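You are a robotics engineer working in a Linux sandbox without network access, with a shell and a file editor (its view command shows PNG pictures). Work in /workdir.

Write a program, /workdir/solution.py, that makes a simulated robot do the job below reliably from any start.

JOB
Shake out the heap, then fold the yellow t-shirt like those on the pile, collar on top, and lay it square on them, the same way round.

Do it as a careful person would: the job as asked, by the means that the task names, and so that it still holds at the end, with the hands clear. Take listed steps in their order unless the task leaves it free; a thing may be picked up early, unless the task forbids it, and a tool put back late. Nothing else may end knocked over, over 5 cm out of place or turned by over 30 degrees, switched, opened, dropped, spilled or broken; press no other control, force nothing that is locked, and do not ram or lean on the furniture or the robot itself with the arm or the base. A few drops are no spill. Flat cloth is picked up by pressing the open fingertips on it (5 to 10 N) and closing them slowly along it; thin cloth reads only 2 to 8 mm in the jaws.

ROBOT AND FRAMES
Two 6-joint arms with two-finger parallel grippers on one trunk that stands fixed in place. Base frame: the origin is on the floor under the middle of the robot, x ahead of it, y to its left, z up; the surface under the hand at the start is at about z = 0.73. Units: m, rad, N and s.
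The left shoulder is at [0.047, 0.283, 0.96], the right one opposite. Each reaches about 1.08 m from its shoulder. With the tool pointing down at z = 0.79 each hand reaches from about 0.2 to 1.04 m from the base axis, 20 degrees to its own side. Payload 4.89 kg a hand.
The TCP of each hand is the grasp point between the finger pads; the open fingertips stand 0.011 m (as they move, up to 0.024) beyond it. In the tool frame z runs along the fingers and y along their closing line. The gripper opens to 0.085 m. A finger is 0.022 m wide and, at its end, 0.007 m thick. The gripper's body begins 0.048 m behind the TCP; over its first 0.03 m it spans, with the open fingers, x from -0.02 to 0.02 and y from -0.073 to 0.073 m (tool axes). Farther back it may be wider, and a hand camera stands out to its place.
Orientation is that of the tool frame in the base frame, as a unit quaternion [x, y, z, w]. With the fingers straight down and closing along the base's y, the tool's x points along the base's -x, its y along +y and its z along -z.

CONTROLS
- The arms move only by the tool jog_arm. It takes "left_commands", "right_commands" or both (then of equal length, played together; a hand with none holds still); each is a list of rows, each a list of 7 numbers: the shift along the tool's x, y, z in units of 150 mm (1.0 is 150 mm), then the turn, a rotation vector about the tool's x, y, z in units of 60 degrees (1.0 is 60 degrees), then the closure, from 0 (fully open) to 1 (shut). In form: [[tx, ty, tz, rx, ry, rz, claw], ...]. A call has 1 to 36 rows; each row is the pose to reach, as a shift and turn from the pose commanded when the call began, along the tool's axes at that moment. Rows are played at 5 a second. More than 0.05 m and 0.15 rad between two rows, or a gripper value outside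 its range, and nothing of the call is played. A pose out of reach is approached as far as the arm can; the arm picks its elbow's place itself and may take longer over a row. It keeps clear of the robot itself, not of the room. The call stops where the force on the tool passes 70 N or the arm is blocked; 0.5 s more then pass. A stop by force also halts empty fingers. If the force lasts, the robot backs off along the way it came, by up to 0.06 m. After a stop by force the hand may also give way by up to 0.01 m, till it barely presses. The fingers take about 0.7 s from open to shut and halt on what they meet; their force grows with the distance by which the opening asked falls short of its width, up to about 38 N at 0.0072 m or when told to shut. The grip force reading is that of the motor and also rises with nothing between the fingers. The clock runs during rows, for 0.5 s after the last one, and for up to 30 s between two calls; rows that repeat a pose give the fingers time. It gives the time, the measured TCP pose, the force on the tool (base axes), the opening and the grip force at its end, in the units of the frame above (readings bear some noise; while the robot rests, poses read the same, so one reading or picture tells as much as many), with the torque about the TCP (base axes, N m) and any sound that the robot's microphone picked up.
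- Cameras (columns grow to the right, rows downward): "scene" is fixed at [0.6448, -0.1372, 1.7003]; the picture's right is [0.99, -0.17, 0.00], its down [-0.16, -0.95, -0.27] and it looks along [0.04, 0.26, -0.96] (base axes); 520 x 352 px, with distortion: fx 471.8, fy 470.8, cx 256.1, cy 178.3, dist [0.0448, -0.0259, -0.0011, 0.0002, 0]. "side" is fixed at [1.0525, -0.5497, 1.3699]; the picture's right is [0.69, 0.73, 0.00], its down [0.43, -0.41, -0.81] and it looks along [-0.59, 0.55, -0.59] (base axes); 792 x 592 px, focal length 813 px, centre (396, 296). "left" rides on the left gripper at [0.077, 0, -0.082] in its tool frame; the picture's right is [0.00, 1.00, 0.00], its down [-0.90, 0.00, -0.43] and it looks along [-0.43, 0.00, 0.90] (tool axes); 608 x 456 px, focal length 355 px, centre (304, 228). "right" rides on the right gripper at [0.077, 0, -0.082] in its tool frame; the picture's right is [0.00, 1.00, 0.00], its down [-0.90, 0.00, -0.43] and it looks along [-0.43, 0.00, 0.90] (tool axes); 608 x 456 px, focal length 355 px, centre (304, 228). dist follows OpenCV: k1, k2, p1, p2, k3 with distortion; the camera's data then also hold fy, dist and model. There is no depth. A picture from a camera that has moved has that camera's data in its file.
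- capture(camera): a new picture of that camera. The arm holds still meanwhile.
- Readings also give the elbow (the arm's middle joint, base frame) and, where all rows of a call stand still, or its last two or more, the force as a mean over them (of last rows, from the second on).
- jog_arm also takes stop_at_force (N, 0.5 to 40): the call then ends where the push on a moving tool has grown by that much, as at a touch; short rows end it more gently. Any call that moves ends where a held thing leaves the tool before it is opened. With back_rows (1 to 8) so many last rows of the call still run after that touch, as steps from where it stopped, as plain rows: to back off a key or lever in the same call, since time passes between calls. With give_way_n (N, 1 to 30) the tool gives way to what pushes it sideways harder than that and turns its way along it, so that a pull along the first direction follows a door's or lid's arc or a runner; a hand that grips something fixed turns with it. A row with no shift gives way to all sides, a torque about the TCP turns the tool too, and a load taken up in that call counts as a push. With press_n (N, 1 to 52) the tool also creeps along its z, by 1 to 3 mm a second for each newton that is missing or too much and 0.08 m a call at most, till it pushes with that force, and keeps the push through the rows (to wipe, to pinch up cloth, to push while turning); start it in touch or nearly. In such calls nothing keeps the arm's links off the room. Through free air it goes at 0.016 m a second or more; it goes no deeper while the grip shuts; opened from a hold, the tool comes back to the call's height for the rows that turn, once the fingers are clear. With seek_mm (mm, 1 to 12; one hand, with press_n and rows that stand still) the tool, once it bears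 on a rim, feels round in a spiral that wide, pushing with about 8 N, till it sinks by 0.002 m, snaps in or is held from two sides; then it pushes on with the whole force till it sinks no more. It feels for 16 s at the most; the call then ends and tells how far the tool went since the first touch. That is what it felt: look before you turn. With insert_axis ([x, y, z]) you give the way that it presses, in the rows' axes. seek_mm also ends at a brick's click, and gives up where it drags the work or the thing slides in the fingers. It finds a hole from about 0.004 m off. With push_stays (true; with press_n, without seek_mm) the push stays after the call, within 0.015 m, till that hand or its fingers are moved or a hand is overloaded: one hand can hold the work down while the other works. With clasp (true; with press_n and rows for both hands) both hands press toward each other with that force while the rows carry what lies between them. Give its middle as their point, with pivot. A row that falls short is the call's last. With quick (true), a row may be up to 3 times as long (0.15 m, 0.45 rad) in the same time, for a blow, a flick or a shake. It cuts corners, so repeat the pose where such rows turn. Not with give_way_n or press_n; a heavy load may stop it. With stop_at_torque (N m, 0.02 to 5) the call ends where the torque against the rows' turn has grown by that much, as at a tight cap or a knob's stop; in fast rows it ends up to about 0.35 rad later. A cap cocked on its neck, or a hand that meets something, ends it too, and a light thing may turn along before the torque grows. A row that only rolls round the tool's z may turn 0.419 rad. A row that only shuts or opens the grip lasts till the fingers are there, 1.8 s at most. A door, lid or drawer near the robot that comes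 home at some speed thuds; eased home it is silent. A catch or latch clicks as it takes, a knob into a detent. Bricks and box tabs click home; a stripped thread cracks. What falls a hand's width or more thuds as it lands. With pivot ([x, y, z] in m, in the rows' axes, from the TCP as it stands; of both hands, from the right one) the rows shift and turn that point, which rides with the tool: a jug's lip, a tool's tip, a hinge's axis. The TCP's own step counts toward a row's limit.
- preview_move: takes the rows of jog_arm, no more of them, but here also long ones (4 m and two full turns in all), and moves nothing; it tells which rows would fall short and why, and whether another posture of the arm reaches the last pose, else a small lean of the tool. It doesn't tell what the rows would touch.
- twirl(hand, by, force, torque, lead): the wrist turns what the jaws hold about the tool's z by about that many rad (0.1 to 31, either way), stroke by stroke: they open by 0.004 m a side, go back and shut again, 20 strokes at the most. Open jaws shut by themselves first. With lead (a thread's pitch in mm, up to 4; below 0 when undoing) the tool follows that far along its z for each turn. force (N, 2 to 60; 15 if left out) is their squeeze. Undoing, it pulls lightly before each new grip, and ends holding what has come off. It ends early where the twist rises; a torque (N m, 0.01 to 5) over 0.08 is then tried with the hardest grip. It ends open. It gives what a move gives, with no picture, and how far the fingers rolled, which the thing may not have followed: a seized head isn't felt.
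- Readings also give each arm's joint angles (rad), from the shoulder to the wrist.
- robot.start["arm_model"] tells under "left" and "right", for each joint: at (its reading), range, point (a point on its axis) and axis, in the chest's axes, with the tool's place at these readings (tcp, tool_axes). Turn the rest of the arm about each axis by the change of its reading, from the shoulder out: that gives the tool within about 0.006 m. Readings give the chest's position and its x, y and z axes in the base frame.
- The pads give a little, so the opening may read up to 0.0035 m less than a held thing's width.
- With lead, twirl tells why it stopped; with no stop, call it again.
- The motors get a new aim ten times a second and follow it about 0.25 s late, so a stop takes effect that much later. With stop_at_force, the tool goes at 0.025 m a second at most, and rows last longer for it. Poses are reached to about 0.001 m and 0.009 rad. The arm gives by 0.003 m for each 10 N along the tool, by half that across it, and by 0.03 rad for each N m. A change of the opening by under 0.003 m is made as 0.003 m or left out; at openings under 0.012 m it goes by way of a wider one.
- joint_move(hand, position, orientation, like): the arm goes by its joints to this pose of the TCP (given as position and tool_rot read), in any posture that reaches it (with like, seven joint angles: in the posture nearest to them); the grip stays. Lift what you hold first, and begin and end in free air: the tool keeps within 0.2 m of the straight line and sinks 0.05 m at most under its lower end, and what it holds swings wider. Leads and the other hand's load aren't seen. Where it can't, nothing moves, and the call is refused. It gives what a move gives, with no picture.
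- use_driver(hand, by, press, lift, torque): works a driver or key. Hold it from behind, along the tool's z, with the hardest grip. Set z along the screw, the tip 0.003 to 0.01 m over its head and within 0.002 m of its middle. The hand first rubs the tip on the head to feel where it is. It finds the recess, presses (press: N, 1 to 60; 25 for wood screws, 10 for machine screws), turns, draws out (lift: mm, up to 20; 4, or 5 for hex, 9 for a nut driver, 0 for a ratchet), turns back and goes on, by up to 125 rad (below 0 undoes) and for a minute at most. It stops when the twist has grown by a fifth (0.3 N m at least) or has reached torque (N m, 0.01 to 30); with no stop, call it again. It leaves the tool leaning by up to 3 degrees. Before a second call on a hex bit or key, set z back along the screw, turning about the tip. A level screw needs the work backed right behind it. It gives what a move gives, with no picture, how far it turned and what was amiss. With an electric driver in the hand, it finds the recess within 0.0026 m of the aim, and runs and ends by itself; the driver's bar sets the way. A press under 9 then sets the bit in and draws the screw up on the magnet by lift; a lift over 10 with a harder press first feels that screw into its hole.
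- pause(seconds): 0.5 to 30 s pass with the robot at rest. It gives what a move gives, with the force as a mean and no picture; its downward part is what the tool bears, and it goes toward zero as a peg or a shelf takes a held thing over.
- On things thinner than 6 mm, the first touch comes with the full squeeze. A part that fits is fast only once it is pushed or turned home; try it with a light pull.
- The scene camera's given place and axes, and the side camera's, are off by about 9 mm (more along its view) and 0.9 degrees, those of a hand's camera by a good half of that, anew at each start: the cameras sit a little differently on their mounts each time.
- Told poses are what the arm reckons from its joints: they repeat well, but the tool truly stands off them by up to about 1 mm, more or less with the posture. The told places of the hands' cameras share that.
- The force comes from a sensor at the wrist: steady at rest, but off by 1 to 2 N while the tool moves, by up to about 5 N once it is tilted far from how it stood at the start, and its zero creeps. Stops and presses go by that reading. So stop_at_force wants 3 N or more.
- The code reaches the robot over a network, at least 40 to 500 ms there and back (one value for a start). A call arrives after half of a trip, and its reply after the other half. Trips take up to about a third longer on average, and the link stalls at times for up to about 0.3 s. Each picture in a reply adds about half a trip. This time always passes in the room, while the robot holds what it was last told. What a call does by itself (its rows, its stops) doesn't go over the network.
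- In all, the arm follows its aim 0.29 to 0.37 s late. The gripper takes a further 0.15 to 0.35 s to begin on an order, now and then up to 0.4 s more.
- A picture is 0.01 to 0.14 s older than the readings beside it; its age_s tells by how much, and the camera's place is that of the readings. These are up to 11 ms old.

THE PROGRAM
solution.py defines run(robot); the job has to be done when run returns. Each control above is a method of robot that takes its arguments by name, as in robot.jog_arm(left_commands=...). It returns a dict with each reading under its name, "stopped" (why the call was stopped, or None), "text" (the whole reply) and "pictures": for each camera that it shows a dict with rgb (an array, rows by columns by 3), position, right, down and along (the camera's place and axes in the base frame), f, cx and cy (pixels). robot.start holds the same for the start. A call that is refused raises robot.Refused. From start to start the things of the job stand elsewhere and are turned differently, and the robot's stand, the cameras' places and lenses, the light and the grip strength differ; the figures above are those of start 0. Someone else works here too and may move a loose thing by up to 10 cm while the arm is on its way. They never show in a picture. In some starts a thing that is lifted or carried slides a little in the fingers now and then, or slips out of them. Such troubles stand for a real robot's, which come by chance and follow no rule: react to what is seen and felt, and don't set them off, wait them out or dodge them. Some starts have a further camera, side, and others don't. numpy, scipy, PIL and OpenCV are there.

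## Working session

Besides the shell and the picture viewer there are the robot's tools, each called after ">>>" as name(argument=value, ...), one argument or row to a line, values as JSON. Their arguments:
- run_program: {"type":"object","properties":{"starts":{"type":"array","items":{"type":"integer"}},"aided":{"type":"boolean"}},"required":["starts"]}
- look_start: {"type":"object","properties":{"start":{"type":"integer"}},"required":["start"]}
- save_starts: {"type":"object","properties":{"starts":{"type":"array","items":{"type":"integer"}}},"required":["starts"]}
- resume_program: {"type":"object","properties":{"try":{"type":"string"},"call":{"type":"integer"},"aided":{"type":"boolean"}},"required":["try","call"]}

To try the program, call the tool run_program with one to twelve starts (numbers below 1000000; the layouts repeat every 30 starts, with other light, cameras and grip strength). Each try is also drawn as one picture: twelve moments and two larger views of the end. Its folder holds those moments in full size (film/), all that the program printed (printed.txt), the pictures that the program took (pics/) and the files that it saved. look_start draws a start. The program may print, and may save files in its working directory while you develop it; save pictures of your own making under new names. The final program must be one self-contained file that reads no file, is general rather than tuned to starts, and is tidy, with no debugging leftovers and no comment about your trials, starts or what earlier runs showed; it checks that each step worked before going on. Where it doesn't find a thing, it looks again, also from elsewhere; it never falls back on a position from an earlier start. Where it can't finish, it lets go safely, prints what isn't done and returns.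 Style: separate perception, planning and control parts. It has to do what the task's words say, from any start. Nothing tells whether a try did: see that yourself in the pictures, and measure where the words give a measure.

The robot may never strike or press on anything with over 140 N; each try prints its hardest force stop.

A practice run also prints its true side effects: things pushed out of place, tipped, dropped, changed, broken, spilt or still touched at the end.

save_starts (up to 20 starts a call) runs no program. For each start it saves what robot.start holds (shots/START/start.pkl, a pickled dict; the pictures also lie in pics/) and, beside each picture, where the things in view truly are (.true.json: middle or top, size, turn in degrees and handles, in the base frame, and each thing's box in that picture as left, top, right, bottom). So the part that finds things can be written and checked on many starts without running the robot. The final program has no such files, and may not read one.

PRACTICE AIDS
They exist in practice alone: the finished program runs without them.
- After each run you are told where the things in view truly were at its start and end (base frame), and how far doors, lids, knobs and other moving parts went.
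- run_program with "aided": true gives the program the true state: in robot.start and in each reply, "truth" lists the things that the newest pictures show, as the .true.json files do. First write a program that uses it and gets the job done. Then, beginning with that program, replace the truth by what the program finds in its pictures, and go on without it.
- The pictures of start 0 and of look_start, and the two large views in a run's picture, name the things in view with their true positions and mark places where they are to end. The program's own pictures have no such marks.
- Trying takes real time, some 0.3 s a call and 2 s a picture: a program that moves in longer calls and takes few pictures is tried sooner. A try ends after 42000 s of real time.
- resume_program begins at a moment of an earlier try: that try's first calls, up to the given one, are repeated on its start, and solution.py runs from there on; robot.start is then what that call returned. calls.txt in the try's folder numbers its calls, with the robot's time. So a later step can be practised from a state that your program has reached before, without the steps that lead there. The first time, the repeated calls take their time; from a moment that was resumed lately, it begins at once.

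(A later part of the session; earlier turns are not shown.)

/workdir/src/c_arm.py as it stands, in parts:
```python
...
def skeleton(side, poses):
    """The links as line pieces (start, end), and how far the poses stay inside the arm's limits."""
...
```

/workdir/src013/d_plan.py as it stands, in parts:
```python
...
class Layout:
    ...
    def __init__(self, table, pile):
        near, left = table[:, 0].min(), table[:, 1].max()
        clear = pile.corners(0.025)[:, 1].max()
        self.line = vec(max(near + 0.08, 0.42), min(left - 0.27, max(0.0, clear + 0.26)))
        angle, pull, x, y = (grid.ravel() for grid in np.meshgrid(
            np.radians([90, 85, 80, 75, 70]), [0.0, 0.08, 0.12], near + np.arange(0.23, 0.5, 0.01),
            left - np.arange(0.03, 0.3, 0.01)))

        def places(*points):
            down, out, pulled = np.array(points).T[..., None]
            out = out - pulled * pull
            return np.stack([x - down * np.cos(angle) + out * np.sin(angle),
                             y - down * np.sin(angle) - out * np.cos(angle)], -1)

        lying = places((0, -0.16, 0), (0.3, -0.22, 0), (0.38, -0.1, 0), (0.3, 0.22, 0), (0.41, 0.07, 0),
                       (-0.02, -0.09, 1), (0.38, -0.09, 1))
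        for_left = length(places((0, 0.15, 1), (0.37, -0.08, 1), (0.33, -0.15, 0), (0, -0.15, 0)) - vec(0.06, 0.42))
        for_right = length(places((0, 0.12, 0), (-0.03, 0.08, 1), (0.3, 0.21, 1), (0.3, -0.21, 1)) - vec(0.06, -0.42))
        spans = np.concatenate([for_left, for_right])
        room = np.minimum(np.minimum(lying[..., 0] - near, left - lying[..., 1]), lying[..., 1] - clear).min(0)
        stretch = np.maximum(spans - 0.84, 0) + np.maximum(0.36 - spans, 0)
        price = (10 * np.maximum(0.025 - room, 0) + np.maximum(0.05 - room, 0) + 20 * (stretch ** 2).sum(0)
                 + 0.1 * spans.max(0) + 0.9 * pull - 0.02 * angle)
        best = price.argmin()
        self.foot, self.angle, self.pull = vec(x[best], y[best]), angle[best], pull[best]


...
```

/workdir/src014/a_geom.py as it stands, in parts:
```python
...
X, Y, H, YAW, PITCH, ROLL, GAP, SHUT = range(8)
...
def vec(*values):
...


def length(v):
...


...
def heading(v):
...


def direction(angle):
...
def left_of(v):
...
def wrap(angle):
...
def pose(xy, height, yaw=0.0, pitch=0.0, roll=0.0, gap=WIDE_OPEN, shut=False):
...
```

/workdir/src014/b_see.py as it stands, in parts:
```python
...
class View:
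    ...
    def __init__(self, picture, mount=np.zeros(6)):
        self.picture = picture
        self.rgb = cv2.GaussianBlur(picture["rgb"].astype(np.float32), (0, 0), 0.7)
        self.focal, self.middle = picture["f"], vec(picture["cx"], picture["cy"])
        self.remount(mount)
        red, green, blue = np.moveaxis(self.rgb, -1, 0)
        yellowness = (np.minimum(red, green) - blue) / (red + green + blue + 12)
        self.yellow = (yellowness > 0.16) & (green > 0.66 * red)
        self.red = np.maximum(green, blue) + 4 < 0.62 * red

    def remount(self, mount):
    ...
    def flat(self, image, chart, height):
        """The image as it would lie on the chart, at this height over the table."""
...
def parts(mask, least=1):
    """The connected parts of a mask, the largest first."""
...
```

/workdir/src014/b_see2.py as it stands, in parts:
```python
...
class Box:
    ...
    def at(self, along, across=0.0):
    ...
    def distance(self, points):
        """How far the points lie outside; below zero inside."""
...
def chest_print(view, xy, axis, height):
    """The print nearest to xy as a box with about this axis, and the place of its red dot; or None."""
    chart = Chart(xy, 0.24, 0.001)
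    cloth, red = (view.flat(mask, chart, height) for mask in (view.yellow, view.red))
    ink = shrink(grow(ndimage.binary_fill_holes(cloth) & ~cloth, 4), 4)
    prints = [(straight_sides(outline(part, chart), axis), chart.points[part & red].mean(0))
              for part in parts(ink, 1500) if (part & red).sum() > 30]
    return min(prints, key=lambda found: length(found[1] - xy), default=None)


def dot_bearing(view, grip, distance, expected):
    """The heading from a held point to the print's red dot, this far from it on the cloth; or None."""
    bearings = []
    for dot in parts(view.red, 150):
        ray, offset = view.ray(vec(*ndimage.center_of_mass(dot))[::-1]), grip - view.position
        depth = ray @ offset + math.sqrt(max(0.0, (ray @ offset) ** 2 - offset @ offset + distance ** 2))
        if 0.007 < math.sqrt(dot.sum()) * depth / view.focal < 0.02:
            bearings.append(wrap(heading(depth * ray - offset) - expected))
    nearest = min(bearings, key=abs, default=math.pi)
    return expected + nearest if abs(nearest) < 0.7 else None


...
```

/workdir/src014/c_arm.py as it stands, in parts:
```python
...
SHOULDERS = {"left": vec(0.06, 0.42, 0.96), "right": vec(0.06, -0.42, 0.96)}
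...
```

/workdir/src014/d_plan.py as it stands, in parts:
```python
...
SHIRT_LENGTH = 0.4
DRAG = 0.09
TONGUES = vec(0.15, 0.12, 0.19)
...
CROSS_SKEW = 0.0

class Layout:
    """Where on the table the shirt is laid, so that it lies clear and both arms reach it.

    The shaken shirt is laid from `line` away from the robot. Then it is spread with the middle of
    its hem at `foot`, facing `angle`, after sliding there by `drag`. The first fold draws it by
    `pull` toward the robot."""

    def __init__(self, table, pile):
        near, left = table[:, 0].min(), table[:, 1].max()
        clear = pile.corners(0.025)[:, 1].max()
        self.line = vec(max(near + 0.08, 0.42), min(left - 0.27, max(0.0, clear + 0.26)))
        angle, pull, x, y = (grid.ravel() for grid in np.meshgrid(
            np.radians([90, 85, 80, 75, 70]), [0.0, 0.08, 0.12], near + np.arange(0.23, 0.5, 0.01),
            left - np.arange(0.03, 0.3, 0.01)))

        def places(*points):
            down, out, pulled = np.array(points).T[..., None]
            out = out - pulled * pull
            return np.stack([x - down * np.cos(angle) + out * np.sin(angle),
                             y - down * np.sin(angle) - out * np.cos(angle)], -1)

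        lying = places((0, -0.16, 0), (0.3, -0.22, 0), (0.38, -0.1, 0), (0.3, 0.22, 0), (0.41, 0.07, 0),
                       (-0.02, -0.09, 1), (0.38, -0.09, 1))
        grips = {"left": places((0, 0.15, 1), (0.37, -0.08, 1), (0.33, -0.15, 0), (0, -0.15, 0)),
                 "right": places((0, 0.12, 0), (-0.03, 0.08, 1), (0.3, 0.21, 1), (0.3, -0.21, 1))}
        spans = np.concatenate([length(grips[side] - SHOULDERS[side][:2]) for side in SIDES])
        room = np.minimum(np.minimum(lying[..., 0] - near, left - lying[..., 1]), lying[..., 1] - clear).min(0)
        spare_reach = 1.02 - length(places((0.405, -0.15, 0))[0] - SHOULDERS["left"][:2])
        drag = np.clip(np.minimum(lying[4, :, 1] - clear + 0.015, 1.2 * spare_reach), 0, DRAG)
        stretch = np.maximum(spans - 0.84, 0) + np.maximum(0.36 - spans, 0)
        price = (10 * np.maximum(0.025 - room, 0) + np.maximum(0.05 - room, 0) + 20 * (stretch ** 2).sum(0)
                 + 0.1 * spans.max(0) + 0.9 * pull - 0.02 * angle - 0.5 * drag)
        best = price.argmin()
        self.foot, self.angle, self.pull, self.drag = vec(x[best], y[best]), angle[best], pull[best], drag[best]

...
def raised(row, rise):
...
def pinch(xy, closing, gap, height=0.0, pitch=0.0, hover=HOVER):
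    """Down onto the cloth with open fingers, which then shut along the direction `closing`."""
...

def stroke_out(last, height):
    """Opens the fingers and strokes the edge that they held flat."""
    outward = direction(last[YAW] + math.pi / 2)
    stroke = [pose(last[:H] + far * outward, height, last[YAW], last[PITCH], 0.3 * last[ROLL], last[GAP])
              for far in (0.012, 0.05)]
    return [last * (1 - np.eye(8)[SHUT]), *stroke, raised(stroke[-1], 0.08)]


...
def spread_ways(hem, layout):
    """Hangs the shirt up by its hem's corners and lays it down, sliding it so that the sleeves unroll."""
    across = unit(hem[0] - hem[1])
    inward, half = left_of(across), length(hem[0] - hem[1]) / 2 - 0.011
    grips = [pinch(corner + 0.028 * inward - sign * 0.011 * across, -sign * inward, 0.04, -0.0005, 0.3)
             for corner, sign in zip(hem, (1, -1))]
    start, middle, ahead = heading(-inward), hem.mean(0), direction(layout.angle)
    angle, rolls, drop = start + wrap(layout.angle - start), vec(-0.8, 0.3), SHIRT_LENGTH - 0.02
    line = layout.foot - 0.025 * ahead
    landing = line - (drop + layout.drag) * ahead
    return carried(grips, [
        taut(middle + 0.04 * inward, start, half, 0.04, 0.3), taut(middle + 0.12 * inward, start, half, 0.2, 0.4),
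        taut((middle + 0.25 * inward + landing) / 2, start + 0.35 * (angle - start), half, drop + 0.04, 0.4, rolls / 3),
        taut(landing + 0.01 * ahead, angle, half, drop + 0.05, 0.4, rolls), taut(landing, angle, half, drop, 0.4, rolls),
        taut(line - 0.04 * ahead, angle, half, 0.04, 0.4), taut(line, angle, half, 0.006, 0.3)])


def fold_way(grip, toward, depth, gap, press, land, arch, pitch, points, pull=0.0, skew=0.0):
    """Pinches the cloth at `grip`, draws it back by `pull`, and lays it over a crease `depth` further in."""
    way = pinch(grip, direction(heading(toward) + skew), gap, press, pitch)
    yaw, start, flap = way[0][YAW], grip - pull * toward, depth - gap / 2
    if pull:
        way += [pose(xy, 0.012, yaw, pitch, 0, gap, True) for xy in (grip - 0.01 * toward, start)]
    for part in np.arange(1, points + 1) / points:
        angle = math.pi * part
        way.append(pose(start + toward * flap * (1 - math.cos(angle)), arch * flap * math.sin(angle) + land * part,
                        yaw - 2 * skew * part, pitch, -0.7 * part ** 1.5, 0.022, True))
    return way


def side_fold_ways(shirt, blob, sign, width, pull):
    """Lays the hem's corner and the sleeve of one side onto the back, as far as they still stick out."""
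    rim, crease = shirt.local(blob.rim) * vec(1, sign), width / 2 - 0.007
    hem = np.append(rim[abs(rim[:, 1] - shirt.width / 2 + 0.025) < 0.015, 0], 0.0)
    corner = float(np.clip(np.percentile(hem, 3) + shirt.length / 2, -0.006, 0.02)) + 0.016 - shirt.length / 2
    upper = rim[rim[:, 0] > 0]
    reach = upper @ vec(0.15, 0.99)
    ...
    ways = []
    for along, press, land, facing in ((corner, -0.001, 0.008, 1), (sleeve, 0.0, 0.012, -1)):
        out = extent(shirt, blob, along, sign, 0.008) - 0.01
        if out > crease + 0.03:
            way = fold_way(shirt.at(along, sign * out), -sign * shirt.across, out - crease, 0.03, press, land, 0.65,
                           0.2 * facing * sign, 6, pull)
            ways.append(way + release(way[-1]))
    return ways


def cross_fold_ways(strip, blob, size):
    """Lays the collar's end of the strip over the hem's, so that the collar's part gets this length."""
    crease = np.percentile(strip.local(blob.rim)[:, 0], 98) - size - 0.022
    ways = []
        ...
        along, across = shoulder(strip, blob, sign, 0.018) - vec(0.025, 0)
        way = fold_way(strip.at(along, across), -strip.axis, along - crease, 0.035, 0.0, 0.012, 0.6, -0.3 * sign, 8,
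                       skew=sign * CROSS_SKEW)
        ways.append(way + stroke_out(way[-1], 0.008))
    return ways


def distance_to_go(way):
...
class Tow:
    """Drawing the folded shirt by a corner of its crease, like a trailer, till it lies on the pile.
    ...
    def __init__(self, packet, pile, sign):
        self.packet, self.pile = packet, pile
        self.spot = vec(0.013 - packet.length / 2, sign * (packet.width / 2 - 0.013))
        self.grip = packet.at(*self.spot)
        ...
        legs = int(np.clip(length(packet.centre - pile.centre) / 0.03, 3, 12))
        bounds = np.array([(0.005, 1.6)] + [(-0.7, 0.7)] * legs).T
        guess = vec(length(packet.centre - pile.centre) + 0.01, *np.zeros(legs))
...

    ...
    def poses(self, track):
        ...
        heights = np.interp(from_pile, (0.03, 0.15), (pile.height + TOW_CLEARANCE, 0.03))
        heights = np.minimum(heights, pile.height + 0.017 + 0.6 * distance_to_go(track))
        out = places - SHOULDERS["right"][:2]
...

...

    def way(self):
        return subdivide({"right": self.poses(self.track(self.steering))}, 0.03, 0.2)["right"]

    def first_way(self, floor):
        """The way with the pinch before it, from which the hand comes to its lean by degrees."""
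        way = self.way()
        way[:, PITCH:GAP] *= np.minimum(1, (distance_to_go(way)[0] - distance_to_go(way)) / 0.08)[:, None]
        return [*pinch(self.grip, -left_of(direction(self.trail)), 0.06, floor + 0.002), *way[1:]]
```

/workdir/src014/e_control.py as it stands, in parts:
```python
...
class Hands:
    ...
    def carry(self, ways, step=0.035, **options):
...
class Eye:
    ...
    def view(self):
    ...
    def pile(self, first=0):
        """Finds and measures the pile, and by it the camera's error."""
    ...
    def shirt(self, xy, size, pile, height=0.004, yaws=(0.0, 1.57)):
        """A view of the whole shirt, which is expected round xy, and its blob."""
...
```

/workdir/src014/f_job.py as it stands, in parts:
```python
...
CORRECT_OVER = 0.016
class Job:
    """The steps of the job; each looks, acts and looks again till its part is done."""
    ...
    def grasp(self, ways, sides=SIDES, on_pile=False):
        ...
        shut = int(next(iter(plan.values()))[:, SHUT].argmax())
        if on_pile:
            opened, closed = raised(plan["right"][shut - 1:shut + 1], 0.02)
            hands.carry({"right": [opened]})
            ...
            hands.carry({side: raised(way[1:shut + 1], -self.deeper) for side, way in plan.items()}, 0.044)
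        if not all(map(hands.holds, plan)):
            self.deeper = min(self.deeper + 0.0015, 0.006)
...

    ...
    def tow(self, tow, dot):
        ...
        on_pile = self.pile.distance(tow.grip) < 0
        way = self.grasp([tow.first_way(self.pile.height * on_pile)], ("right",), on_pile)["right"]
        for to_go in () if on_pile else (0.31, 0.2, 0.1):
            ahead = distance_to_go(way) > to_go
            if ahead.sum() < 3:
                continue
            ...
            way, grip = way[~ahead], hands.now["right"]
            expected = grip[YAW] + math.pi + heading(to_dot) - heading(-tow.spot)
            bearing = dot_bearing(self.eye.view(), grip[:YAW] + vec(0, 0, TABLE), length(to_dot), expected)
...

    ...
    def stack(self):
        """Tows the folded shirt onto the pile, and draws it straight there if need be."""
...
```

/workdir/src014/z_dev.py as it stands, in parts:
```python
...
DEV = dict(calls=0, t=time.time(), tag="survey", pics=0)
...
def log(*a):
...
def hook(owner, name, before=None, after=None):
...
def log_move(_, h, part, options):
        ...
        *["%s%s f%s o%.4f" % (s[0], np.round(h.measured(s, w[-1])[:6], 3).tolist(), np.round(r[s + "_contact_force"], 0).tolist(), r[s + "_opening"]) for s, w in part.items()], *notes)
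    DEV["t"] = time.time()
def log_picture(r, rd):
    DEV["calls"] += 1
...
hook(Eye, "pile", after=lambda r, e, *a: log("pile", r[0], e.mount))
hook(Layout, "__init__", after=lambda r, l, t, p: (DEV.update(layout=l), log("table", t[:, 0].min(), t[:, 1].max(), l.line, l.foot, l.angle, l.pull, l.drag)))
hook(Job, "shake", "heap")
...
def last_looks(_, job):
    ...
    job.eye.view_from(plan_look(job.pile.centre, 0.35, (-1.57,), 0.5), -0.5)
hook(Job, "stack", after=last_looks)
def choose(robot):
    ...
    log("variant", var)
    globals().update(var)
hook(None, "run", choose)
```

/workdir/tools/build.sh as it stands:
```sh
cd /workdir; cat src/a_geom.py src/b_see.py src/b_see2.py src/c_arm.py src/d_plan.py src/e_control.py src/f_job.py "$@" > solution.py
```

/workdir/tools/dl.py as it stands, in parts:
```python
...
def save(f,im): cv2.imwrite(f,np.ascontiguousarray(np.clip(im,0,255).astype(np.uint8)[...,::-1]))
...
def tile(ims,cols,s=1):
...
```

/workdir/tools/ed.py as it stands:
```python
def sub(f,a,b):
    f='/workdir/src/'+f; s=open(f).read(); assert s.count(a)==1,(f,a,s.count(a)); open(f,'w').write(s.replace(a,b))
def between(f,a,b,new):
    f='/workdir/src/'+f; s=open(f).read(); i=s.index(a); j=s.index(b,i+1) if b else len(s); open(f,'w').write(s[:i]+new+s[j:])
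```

```bash
cd /workdir && python3 - <<'E'
import sys; sys.path.insert(0,'tools')
from ed import *
# perception
sub('b_see.py',"""        self.red = np.maximum(green, blue) + 4 < 0.62 * red
""","""        paleness = (np.maximum(green, blue) + 4) / (red + 1)
        self.red = paleness < 0.85 * np.median(np.append(paleness[self.yellow], 0.85))
""")
sub('b_see2.py',"""    for dot in parts(view.red, 150):""","""    for dot in parts(view.red, 40):""")
sub('b_see2.py',"""        if 0.007 < math.sqrt(dot.sum()) * depth / view.focal < 0.02:""","""        if 0.007 < max(dot.any(0).sum(), dot.any(1).sum()) * depth / view.focal < 0.024:""")
sub('b_see2.py',"abs(nearest) < 0.7","abs(nearest) < 0.55")
sub('b_see2.py',"if (part & red).sum() > 30]","if (part & red).sum() > 15]")
# layout without drag
between('d_plan.py',"DRAG = 0.09","class Layout","""TONGUES = vec(0.175, 0.145, 0.205)
PINCH_LEAN = 0.6
TOW_LEAN = 0.7
TOW_CLEARANCE = 0.03
TOW_YAW = math.pi
HELD_IN = 0.017
TAPER = 0.004
STROKE_APART = 0.3


""")
sub('d_plan.py',"""    its hem at `foot`, facing `angle`, after sliding there by `drag`. The first fold draws it by
    `pull` toward the robot.\"\"\"""","""    its hem at `foot`, facing `angle`. The first fold draws it by `pull` toward the robot.\"\"\"""")
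between('d_plan.py',"        spare_reach =","        stretch =","")
sub('d_plan.py'," - 0.02 * angle - 0.5 * drag)"," - 0.02 * angle)")
sub('d_plan.py',"self.foot, self.angle, self.pull, self.drag = vec(x[best], y[best]), angle[best], pull[best], drag[best]","self.foot, self.angle, self.pull = vec(x[best], y[best]), angle[best], pull[best]")
sub('d_plan.py',"""and lays it down, sliding it so that the sleeves unroll.""","""and lays it down flat, the hem last.""")
sub('d_plan.py',"landing = line - (drop + layout.drag) * ahead","landing = line - (drop + 0.02) * ahead")
sub('d_plan.py','''def stroke_out(last, height):
    """Opens the fingers and strokes the edge that they held flat."""
    outward = direction(last[YAW] + math.pi / 2)
''','''def stroke_out(last, outward, height):
    """Opens the fingers and strokes the edge that they held flat."""
''')
sub('d_plan.py',"pitch, points, pull=0.0, skew=0.0):","pitch, points, pull=0.0):")
sub('d_plan.py',"pinch(grip, direction(heading(toward) + skew), gap, press, pitch)","pinch(grip, toward, gap, press, pitch)")
sub('d_plan.py',"yaw - 2 * skew * part, pitch","yaw, pitch")
sub('d_plan.py',"vec(1, sign), width / 2 - 0.007","vec(1, sign), width / 2 - 0.005")
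sub('d_plan.py',"""    for along, press, land, facing in ((corner, -0.001, 0.008, 1), (sleeve, 0.0, 0.012, -1)):""","""    for along, further, press, land, facing in ((corner, TAPER, -0.001, 0.008, 1), (sleeve, 0.0, 0.0, 0.012, -1)):""")
sub('d_plan.py',"""-sign * shirt.across, out - crease, 0.03, press, land, 0.65,
                           0.2 * facing * sign, 6, pull)""","""-sign * shirt.across, out - crease + further, 0.03, press,
                           land, 0.65, 0.2 * facing * sign, 6, pull)""")
sub('d_plan.py',"- size - 0.022","- size - 0.03")
sub('d_plan.py',"""-0.3 * sign, 8,
                       skew=sign * CROSS_SKEW)
        ways.append(way + stroke_out(way[-1], 0.008))""","""-0.3 * sign, 8)
        ways.append(way + stroke_out(way[-1], STROKE_APART * sign * strip.across - strip.axis, 0.008))""")
sub('d_plan.py',"vec(0.013 - packet.length / 2, sign * (packet.width / 2 - 0.013))","vec(HELD_IN - packet.length / 2, sign * (packet.width / 2 - HELD_IN))")
sub('d_plan.py',"[(-0.7, 0.7)] * legs","[(-0.8, 0.8)] * legs")
between('d_plan.py',"        heights = np.minimum(heights, pile.height","    def way(self)",'''        heights = np.minimum(heights, pile.height + 0.015 + 0.4 * distance_to_go(track))
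        out = places - SHOULDERS["right"][:2]
        tilts, bearings = np.interp(length(out), (0.7, 0.9), (0, 0.8)), trails - np.arctan2(out[:, 1], out[:, 0])
        pitches, rolls = tilts * np.maximum(-np.cos(bearings), 0) - TOW_LEAN, tilts * np.sin(bearings)
        return np.array([pose(xy, height, trail - math.pi, pitch, roll, 0.035, True)
                         for xy, height, trail, pitch, roll in zip(places, heights, trails, pitches, rolls)])

    def misfit(self, steering):
        """Off the pile, sharp steering (which skews the shirt if it comes late), a long track, poor reach."""
        track = self.track(steering)
        place, trails = track[-1, :2], track[-1, 2:]
        centres = place + length(self.spot) * np.stack([np.cos(trails), np.sin(trails)], -1)
        turns = wrap(trails - self.trail + heading(self.packet.axis) - heading(self.pile.axis))
        late = np.exp(-distance_to_go(track)[1:] / 0.1)
        errors = [(centres - self.pile.at(0.003)).ravel() / 0.005, turns / 0.05,
                  (0.8 + 2 * late) * steering[1:], 1.5 * np.diff(steering[1:]), steering[:1] / 0.4]
        if self.pile.distance(self.grip) > 0:
            errors.append(np.maximum(0.015 - skeleton("right", self.poses(track))[2][1:], 0) / 0.003)
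        return np.concatenate(errors)

''')
between('d_plan.py',"    def first_way(self, floor)",None,'''    def first_way(self, floor):
        """The way with the pinch before it, from which the hand comes to its lean by degrees."""
        way, trail = self.way(), direction(self.trail)
        grip = pinch(self.grip - 0.005 * trail, -left_of(trail), 0.06, floor + 0.002, -PINCH_LEAN)
        staying = np.maximum(0, 1 - (distance_to_go(way)[0] - distance_to_go(way)) / 0.08)[:, None]
        way[:, PITCH:GAP] += staying * (grip[-1][PITCH:GAP] - way[:, PITCH:GAP])
        return [*grip, *way[1:]]
''')
between('f_job.py',"        if on_pile:\n            opened","        if not all(map","""        hands.carry({side: raised(way[1:shut + 1], 0.0 if on_pile else -self.deeper) for side, way in plan.items()}, 0.044)
""")
sub('f_job.py',"tow.first_way(self.pile.height * on_pile)","tow.first_way((self.pile.height + 0.004) * on_pile)")
sub('f_job.py',"(0.31, 0.2, 0.1)","(0.26, 0.17, 0.11, 0.05)")
sub('f_job.py',"if ahead.sum() < 3:","if ahead.sum() < 2:")
sub('f_job.py',"grip[YAW] + math.pi + heading(to_dot)","grip[YAW] + TOW_YAW + heading(to_dot)")
sub('z_dev.py',", l.pull, l.drag)",", l.pull)")
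sub('z_dev.py','''    DEV["t"] = time.time()
def log_picture''','''    if DEV["tag"] == "T" and "right" in part and part["right"][0, SHUT]: log("rows", part["right"][:, :6].round(3))
    DEV["t"] = time.time()
def log_picture''')
sub('z_dev.py','hook(Job, "stack", after=last_looks)','''plain_stack = Job.stack
def dev_stack(job):
    try: plain_stack(job)
    finally: last_looks(None, job)
Job.stack = dev_stack''')
sub('z_dev.py',"    globals().update(var)\n","    globals().update(var)\n    if var.get('AXIAL'): axial()\n")
E
cat > src/z_vars.py <<'E'
def axial():
    global TOW_YAW, HELD_IN
    TOW_YAW, HELD_IN = math.pi / 2, 0.0265
    lateral = Tow.poses
    def poses(self, track):
        way = lateral(self, track)
        way[:, PITCH], way[:, ROLL] = way[:, ROLL].copy(), -way[:, PITCH].copy()
        way[:, YAW] += math.pi / 2
        return way
    def first_way(self, floor):
        way, trail = self.way(), direction(self.trail)
        grip = pinch(self.grip - 0.01 * trail, trail, 0.052, floor + 0.003)
        way[:, PITCH:GAP] *= np.minimum(1, (distance_to_go(way)[0] - distance_to_go(way)) / 0.08)[:, None]
        return [*grip, *way[1:]]
    Tow.poses, Tow.first_way = poses, first_way
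L1 = dict(PINCH_LEAN=0.6, TOW_LEAN=0.7, TOW_CLEARANCE=0.03)
L2 = dict(PINCH_LEAN=0.75, TOW_LEAN=0.7, TOW_CLEARANCE=0.045)
L3 = dict(PINCH_LEAN=0.3, TOW_LEAN=0.3, TOW_CLEARANCE=0.03)
L4 = dict(PINCH_LEAN=0.3, TOW_LEAN=0.7, TOW_CLEARANCE=0.02)
A1 = dict(AXIAL=1, TOW_LEAN=0.6, TOW_CLEARANCE=0.03)
VARS = {
    2: dict(L1), 18: dict(L1, STROKE_APART=0.6), 8: dict(L1, STROKE_APART=0.6, CORRECT_OVER=0.004), 23: dict(L1, TOW_CLEARANCE=0.02),
    7: dict(L2, CORRECT_OVER=0.004), 0: dict(L2, STROKE_APART=0.6),
    26: dict(L3), 16: dict(L3, STROKE_APART=0.6), 14: dict(L4),
    5: dict(A1), 20: dict(A1, STROKE_APART=0.6), 6: dict(A1, TOW_CLEARANCE=0.045),
}
E
cat tmp/t.py; sed -n 1,200p tools/synth.py
```

```text
import sys,os; sys.path.insert(0,'/workdir/tools'); from fake import *
exec(open('/workdir/tools/cases.py').read()); C=cases()
os.chdir('/workdir/tmp'); exec(open('/workdir/solution.py').read()); exec(open('/workdir/tools/synth.py').read())
ims=[]; _pp=plan_postures; PR=[]
def plan_hands(*a,_old=plan_hands,**k):
    p=_old(*a,**k); PR.append('%s:%.0f'%(DEV['tag'],1000*(leeway(p) if len(p)==2 else skeleton('right',p['right'])[2].min()))); return p
for i in [int(a) for a in sys.argv[1:]] or VARS:
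    open('log.txt','w'); PR.clear()
    f=World(i,C[i][2],blind=bool(os.environ.get('BLIND')))
    t0=time.time(); run(f); print(i,round(f.st['clock']),'%.0fs'%(time.time()-t0),'drag %.2f'%DEV['layout'].drag,*PR,f.K and '%.0fdeg %s'%(math.degrees(wrap(heading(f.K.axis)-heading(f.P.axis))),f.P.local(f.K.centre).round(3)))
    if f.K:
        ch=Chart((0.7,-0.45),0.6,0.0035); im=np.full((343,343,3),255,np.uint8)
        poly(im,ch,f.P.corners()); poly(im,ch,f.K.corners(),(0,150,0)); poly(im,ch,np.array(f.path),(0,0,255),False); ims.append(label(im,str(i)))
save('/workdir/tmp/a.png',tile(ims,4))
"""Draws flat polygons for the fake robot, by the number of grasps done."""
class World(Fake):
    def __init__(s,i,P,tongue=0.13,blind=False):
        Fake.__init__(s,i,picture=lambda s,c:s.scene()); s.P=P; s.done=0; s.shut=False; s.tongue=tongue; s.K=None; s.blind=blind; s.path=[]; s.margin=1
    def jog_arm(s,left_commands=None,right_commands=None,**kw):
        p0=np.array(s.st['right_position']);R0=Rot.from_quat(s.st['right_tool_rot']).as_matrix()
        for r in right_commands or []:
            p=p0+R0@np.array(r[:3])*0.15;R=R0@Rot.from_rotvec(np.array(r[3:6])*math.pi/3).as_matrix(); g=(p+tip_offset(R,0.035))[:2]
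            shut=r[6]>0.99
            if s.done>=5 and shut:
                if not s.shut: s.spot=s.K.local(g); s.g=g; s.tr=heading(s.K.centre-g); s.off=s.tr-heading(s.K.axis)
                for q in np.linspace(s.g,g,10):
                    s.tr=heading(s.g+s.tongue*direction(s.tr)-q); s.g=q
                s.K=s.K.placed(s.spot,g,s.tr-s.off); s.path.append(g)
            if s.shut and not shut:
                s.done+=1
                if s.done==5: S=s.S(); s.K=Box(S.at(-0.13),-S.axis,(0.214,0.18))
            s.shut=shut
        return Fake.jog_arm(s,left_commands,right_commands,**kw)
    def S(s):
        L=DEV['layout']; S=Box(L.foot-.2*direction(L.angle),-direction(L.angle),(.4,.32))
        if s.done>2: S.centre=S.at(0,-L.pull)
        return S
    def scene(s):
        tcp=np.array(s.st['right_position']); rot=Rotation.from_quat(s.st['right_tool_rot']).as_matrix()
        p=dict(position=tcp+rot@vec(.077,0,-.082),right=rot@vec(0,1,0),down=rot@unit(vec(-.9,0,-.43)),along=rot@unit(vec(-.43,0,.9)),f=355,cx=304,cy=228,rgb=np.zeros((456,608,3),np.uint8))
        v=View(p); im=p['rgb']; im[:]=(110,100,90)
        def fill(pts,h,col): cv2.fillPoly(im,[np.clip(v.pixels(np.array(pts,float),h)*16,-1e6,1e6).astype(np.int32)],col,cv2.LINE_AA,4)
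        def front(P,h):
            fill([P.at(a,b) for a,b in((.01,.037),(.01,-.037),(-.04,-.037),(-.04,.037))],h,(60,110,70))
            fill([P.at(-.02+.007*math.cos(a),.007*math.sin(a)) for a in np.arange(0,6.28,.5)],h,(190,85,70))
            fill([P.at(a,b) for a,b in((.085,.04),(.085,-.04),(.088,-.04),(.088,.04))],h,(160,135,35))
        if v.position[2]>0.95: fill([(s.x0,s.y0),(s.x0+.85,s.y0),(s.x0+.85,-1.3),(s.x0,-1.3)],0,(120,140,130))
        Y=(200,170,45); fill(s.P.corners(),.043,Y); front(s.P,.043)
        half=[(-.2,.16),(.04,.16),(.04,.2),(.10,.215),(.17,.15),(.2,.06)]; m=lambda h:[(u,-v) for u,v in h[::-1]]; st=[(-.2,.09),(.18,.09),(.2,.06)]
        if s.done==0: fill(vec(s.x0+.38,s.y0-.16)+np.array([(-.04,.12),(.07,.07),(.09,-.07),(.0,-.125),(-.08,0)]),.004,Y)
        elif s.done==1: fill(DEV['layout'].line+np.array([(0,.21),(.07,.16),(.26,.16),(.26,-.16),(.07,-.16),(0,-.21)]),.004,Y)
        elif s.done<5: fill([s.S().at(*q) for q in {2:half+m(half),3:half+m(st),4:st+m(st)}[s.done]],.004,Y)
        else:
            up=s.P.distance(s.K.centre)<0.03; h=0.07 if up else 0.012
            fill(s.K.corners(),h,Y)
            if not (s.blind and s.shut): front(s.K,0.07 if up else 0.025)
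        return p
```

```bash
cd /workdir && sed -i "s/'drag %.2f'%DEV\['layout'\].drag,//; s/f=World(i,C\[i\]\[2\],/f=World(i,C[i][2],tongue=float(os.environ.get('TG',0.175)),/" tmp/t.py && sh tools/build.sh src/z_dev.py src/z_vars.py && for s in 2 18 8 23 7 0 26 16 14 5 20 6; do python3 tmp/t.py $s 2>&1 | tail -1; grep -m1 "^tow" tmp/log.txt; cp tmp/a.png tmp/t_$s.png; done; python3 - <<'E'
exec(open('/workdir/tools/dl.py').read())
save('/workdir/tmp/a.png',tile([cv2.imread('/workdir/tmp/t_%d.png'%s)[:,:343,::-1] for s in (2,18,8,23,7,0,26,16,14,5,20,6)],4))
E
```

```text
2 144 3s S1:9 S2:11 F1:9 F2:22 X:4 T:21 T:43 T:70 T:78 T:79 1deg [0.006 0.002]
tow -1 [1.08, 0.8, 0.8, 0.26, -0.44, -0.79, -0.64, -0.75, -0.8, -0.8, -0.8, -0.8, -0.55] 0.0051 0.026
18 140 3s S1:44 S2:1 F1:5 F2:10 X:6 T:29 T:66 T:77 T:77 T:77 0deg [0.006 0.001]
tow -1 [1.03, 0.8, 0.64, 0.18, -0.39, -0.8, -0.8, -0.8, -0.8, -0.8, -0.8, -0.55, -0.05] 0.0039 0.0074
8 142 4s S1:40 S2:15 F1:36 F2:36 X:2 T:22 T:29 T:28 T:27 T:27 0deg [0.006 0.002]
tow -1 [1.14, 0.74, 0.41, -0.13, -0.59, -0.8, -0.8, -0.8, -0.8, -0.8, -0.8, -0.52, 0.01] 0.0035 0.0015
23 138 4s S1:45 S2:5 F1:36 F2:36 X:13 T:48 T:49 T:48 T:47 T:47 1deg [0.005 0.002]
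tow -1 [0.81, 0.8, 0.59, -0.14, -0.8, -0.8, -0.8, -0.8, -0.8, -0.8, -0.8, -0.76, -0.21] 0.0044 0.0153
7 141 4s S1:40 S2:4 F1:36 F2:36 X:14 T:20 T:25 T:23 T:23 T:29 3deg [0.003 0.003]
tow -1 [0.92, 0.8, 0.8, 0.15, -0.72, -0.8, -0.8, -0.8, -0.8, -0.8, -0.8, -0.8, -0.44] 0.0242 0.1465
0 140 3s S1:45 S2:17 F1:16 F2:36 X:4 T:47 T:69 T:76 T:79 T:82 -0deg [0.006 0.   ]
tow -1 [0.94, 0.55, 0.35, 0.08, -0.22, -0.5, -0.7, -0.8, -0.8, -0.73, -0.49, -0.18, 0.04] 0.0035 0.0035
26 140 3s S1:45 S2:13 F1:11 F2:27 X:8 T:57 T:117 T:117 T:117 T:117 -0deg [0.007 0.002]
tow -1 [1.1, 0.8, 0.52, 0.12, -0.32, -0.7, -0.77, -0.79, -0.8, -0.8, -0.79, -0.45, 0.02] 0.0036 0.0039
16 145 3s S1:18 S2:15 F1:10 F2:12 X:2 T:59 T:103 T:110 T:111 T:111 -0deg [ 0.007 -0.   ]
tow -1 [0.95, 0.72, 0.51, 0.21, -0.11, -0.42, -0.66, -0.8, -0.8, -0.74, -0.51, -0.19, 0.03] 0.0035 0.0041
14 135 4s S1:19 S2:12 F1:36 F2:36 X:5 T:53 T:63 T:65 T:67 T:68 1deg [0.006 0.002]
tow -1 [0.68, -0.07, -0.2, -0.38, -0.57, -0.72, -0.8, -0.8, -0.7, -0.51, -0.28, -0.07, 0.05] 0.0035 0.0046
5 163 3s S1:9 S2:11 F1:14 F2:23 X:4 T:62 T:88 T:88 T:88 T:94 T:108 T:108 T:108 -2deg [0.015 0.001]
tow -1 [0.87, 0.8, 0.56, 0.19, -0.21, -0.57, -0.79, -0.8, -0.8, -0.8, -0.61, -0.26, 0.0] 0.0036 0.0057
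20 136 4s S1:40 S2:-0 F1:36 F2:36 X:2 T:48 T:77 T:75 T:76 T:77 0deg [0.012 0.005]
tow -1 [0.92, 0.8, 0.8, 0.04, -0.8, -0.8, -0.8, -0.8, -0.8, -0.8, -0.8, -0.8, -0.48] 0.0046 0.0163
6 139 4s S1:45 S2:1 F1:10 F2:36 X:5 T:61 T:95 T:95 T:95 T:95 -1deg [0.013 0.004]
tow -1 [1.2, 0.66, 0.39, 0.03, -0.31, -0.56, -0.72, -0.8, -0.8, -0.8, -0.8, -0.45, -0.02] 0.0037 0.0048
```

View /workdir/tmp/a.png

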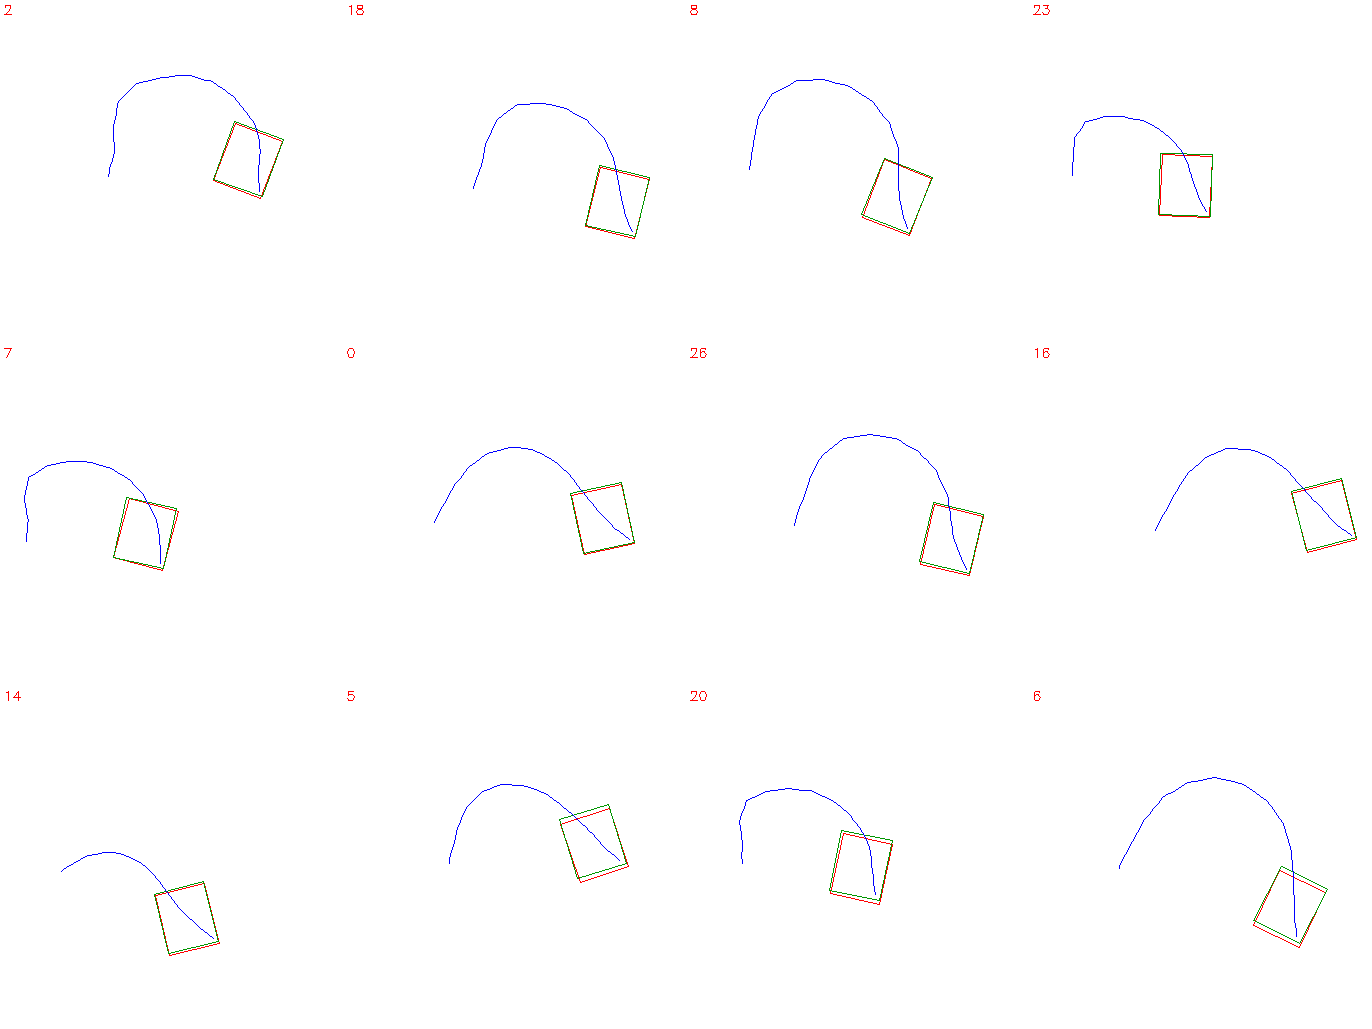

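```bash
cd /workdir && python3 - <<'E'
import sys; sys.path.insert(0,'tools')
from ed import *
sub('d_plan.py'," - 0.02 * angle)"," + 0.1 * angle)")
sub('d_plan.py',"np.radians([90, 85, 80, 75, 70])","np.radians([90, 85, 80, 75, 70, 65])")
E
python3 - <<'E'
s=open('/workdir/tmp/t.py').read()
s=s.replace("*PR,","'a%.0f p%.2f'%(math.degrees(DEV['layout'].angle),DEV['layout'].pull),*PR[:6],f.path and 'far %.2f left %.2f'%(np.array(f.path)[:,0].max()-f.x0,f.y0-np.array(f.path)[:,1].max()),[l for l in open('log.txt') if l.startswith('tow')][0][7:-1].replace(' ',''),")
open('/workdir/tmp/t.py','w').write(s)
E
cp src/z_vars.py tmp/vars_keep.py; echo "VARS={i:{} for i in range(30)}" > tmp/v0.py; sh tools/build.sh src/z_dev.py tmp/v0.py && python3 tmp/t.py 2>&1 | grep -v "^The shirt lies" | cut -c1-220
```

```text
0 139 3s a75 p0.08 S1:45 S2:15 F1:8 F2:30 X:4 T:47 far 0.53 left 0.25 [0.93,0.6,0.4,0.12,-0.19,-0.47,-0.69,-0.8,-0.8,-0.73,-0.49,-0.18,0.04]0.00350.0039 0deg [0.006 0.   ]
1 136 3s a75 p0.00 S1:45 S2:20 F1:11 F2:36 X:5 T:40 far 0.58 left 0.25 [0.97,0.8,0.44,-0.06,-0.52,-0.8,-0.8,-0.8,-0.8,-0.8,-0.75,-0.32,0.05]0.00360.0035 0deg [0.005 0.001]
2 144 3s a80 p0.08 S1:9 S2:11 F1:9 F2:22 X:4 T:21 far 0.58 left 0.20 [1.08,0.8,0.8,0.26,-0.44,-0.79,-0.64,-0.75,-0.8,-0.8,-0.8,-0.8,-0.55]0.00510.026 1deg [0.006 0.002]
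3 139 3s a90 p0.00 S1:45 S2:14 F1:36 F2:36 X:-0 T:47 far 0.52 left 0.26 [0.88,0.22,0.08,-0.11,-0.32,-0.52,-0.67,-0.75,-0.74,-0.61,-0.38,-0.12,0.04]0.00350.0032 0deg [0.006 0.001]
4 136 3s a90 p0.00 S1:45 S2:14 F1:31 F2:36 X:-0 T:47 far 0.43 left 0.22 [0.77,-0.03,-0.13,-0.27,-0.42,-0.55,-0.64,-0.66,-0.61,-0.47,-0.28,-0.09,0.03]0.00350.0037 0deg [0.006 0.001]
5 139 3s a80 p0.08 S1:9 S2:11 F1:14 F2:23 X:4 T:15 far 0.49 left 0.20 [0.86,0.78,0.52,0.14,-0.25,-0.58,-0.79,-0.8,-0.8,-0.8,-0.57,-0.22,0.03]0.00360.0058 -0deg [ 0.006 -0.001]
6 141 4s a75 p0.00 S1:45 S2:1 F1:10 F2:36 X:5 T:29 far 0.74 left 0.25 [1.23,0.67,0.41,0.04,-0.33,-0.65,-0.8,-0.8,-0.8,-0.8,-0.77,-0.35,0.04]0.00340.001 -0deg [0.005 0.002]
7 140 4s a90 p0.08 S1:40 S2:4 F1:36 F2:36 X:14 T:20 far 0.53 left 0.31 [0.92,0.8,0.8,0.15,-0.72,-0.8,-0.8,-0.8,-0.8,-0.8,-0.8,-0.8,-0.44]0.02420.1465 3deg [0.003 0.004]
8 145 4s a80 p0.00 S1:40 S2:6 F1:17 F2:36 X:1 T:13 far 0.63 left 0.34 [1.06,0.8,0.67,-0.01,-0.67,-0.8,-0.8,-0.8,-0.8,-0.8,-0.8,-0.64,-0.04]0.00370.0043 0deg [0.006 0.002]
9 134 3s a75 p0.00 S1:45 S2:20 F1:11 F2:36 X:5 T:38 far 0.39 left 0.25 [0.71,-0.06,-0.14,-0.26,-0.38,-0.49,-0.55,-0.57,-0.51,-0.4,-0.24,-0.08,0.01]0.00350.0044 1deg [0.004 0.001]
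10 135 3s a90 p0.00 S1:45 S2:12 F1:27 F2:36 X:-0 T:47 far 0.40 left 0.22 [0.7,-0.12,-0.21,-0.35,-0.48,-0.59,-0.66,-0.66,-0.59,-0.44,-0.25,-0.07,0.03]0.00350.0042 0deg [0.005 0.001]
11 139 3s a90 p0.00 S1:45 S2:12 F1:25 F2:36 X:-0 T:34 far 0.59 left 0.22 [0.96,0.61,0.32,-0.08,-0.48,-0.76,-0.8,-0.8,-0.8,-0.8,-0.65,-0.25,0.06]0.00350.0029 -0deg [0.006 0.001]
12 135 3s a75 p0.00 S1:45 S2:20 F1:11 F2:36 X:5 T:38 far 0.46 left 0.25 [0.74,0.27,0.12,-0.11,-0.34,-0.55,-0.7,-0.77,-0.73,-0.58,-0.35,-0.12,0.02]0.00360.0058 1deg [0.005 0.001]
13 137 4s a65 p0.00 S1:21 S2:11 F1:29 F2:36 X:15 T:38 far 0.41 left 0.28 [0.56,-0.23,-0.25,-0.29,-0.32,-0.34,-0.33,-0.31,-0.25,-0.18,-0.11,-0.04,0.0]0.00340.0036 0deg [0.005 0.001]
14 137 4s a65 p0.00 S1:19 S2:16 F1:33 F2:36 X:12 T:38 far 0.48 left 0.32 [0.61,0.04,-0.07,-0.22,-0.37,-0.5,-0.58,-0.59,-0.54,-0.42,-0.26,-0.11,-0.01]0.00370.0076 0deg [0.005 0.001]
15 145 4s a80 p0.00 S1:36 S2:10 F1:12 F2:36 X:0 T:39 far 0.63 left 0.29 [1.06,0.8,0.49,-0.08,-0.6,-0.8,-0.8,-0.8,-0.8,-0.8,-0.8,-0.45,0.02]0.00360.0029 0deg [0.006 0.002]
16 146 3s a65 p0.08 S1:18 S2:9 F1:4 F2:-0 X:13 T:19 far 0.52 left 0.22 [0.94,0.79,0.57,0.26,-0.07,-0.39,-0.64,-0.8,-0.8,-0.75,-0.52,-0.2,0.03]0.00350.0045 -0deg [ 0.006 -0.002]
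17 134 3s a75 p0.00 S1:45 S2:20 F1:12 F2:36 X:5 T:38 far 0.48 left 0.25 [0.77,0.38,0.18,-0.11,-0.4,-0.62,-0.76,-0.8,-0.8,-0.71,-0.46,-0.16,0.03]0.00370.0068 0deg [0.005 0.001]
18 140 3s a75 p0.00 S1:44 S2:1 F1:5 F2:10 X:6 T:29 far 0.63 left 0.23 [1.03,0.8,0.64,0.18,-0.39,-0.8,-0.8,-0.8,-0.8,-0.8,-0.8,-0.55,-0.05]0.00390.0074 0deg [0.006 0.001]
19 136 3s a75 p0.00 S1:45 S2:1 F1:12 F2:36 X:5 T:38 far 0.41 left 0.24 [0.64,-0.34,-0.37,-0.4,-0.44,-0.45,-0.44,-0.4,-0.33,-0.23,-0.12,-0.03,0.02]0.00330.0025 1deg [0.005 0.001]
20 138 3s a90 p0.00 S1:40 S2:-0 F1:36 F2:36 X:2 T:44 far 0.57 left 0.28 [0.89,0.8,0.7,-0.08,-0.8,-0.8,-0.8,-0.8,-0.8,-0.8,-0.8,-0.8,-0.4]0.00480.0193 1deg [0.006 0.003]
21 136 3s a75 p0.00 S1:45 S2:18 F1:14 F2:36 X:6 T:32 far 0.65 left 0.25 [1.01,0.75,0.43,-0.01,-0.44,-0.74,-0.8,-0.8,-0.8,-0.8,-0.71,-0.3,0.05]0.00350.0028 0deg [0.005 0.001]
22 136 3s a75 p0.00 S1:45 S2:18 F1:16 F2:36 X:4 T:47 far 0.57 left 0.25 [0.89,0.38,0.22,-0.03,-0.31,-0.56,-0.74,-0.8,-0.8,-0.71,-0.46,-0.16,0.05]0.00350.0037 0deg [0.005 0.001]
23 138 4s a90 p0.00 S1:45 S2:5 F1:36 F2:36 X:13 T:48 far 0.54 left 0.38 [0.81,0.8,0.59,-0.14,-0.8,-0.8,-0.8,-0.8,-0.8,-0.8,-0.8,-0.76,-0.21]0.00440.0153 1deg [0.005 0.002]
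24 138 3s a70 p0.00 S1:21 S2:25 F1:19 F2:36 X:-0 T:38 far 0.46 left 0.29 [0.63,0.02,-0.08,-0.21,-0.35,-0.47,-0.54,-0.56,-0.51,-0.4,-0.25,-0.1,-0.01]0.00360.0066 1deg [0.005 0.001]
25 139 3s a90 p0.00 S1:45 S2:14 F1:33 F2:36 X:-0 T:31 far 0.57 left 0.26 [1.0,0.8,0.33,-0.25,-0.67,-0.8,-0.8,-0.8,-0.8,-0.8,-0.8,-0.45,0.01]0.00370.0047 -0deg [0.005 0.001]
26 141 3s a75 p0.00 S1:45 S2:13 F1:11 F2:27 X:8 T:17 far 0.68 left 0.25 [1.11,0.8,0.55,0.13,-0.33,-0.68,-0.8,-0.8,-0.8,-0.8,-0.79,-0.42,0.02]0.00380.0059 -0deg [0.006 0.001]
27 136 3s a75 p0.00 S1:30 S2:6 F1:12 F2:36 X:3 T:38 far 0.43 left 0.27 [0.76,-0.02,-0.09,-0.18,-0.29,-0.38,-0.44,-0.46,-0.43,-0.35,-0.22,-0.09,0.0]0.00340.0038 1deg [0.005 0.001]
28 144 3s a70 p0.00 S1:19 S2:26 F1:21 F2:36 X:4 T:38 far 0.44 left 0.34 [0.76,0.14,0.01,-0.16,-0.35,-0.51,-0.63,-0.68,-0.64,-0.51,-0.31,-0.11,0.02]0.00350.0048 1deg [0.004 0.001]
29 135 3s a75 p0.00 S1:29 S2:9 F1:16 F2:36 X:2 T:47 far 0.56 left 0.27 [0.9,0.5,0.28,-0.02,-0.34,-0.59,-0.75,-0.8,-0.8,-0.78,-0.53,-0.19,0.05]0.00360.0041 -0deg [0.006 0.001]
```

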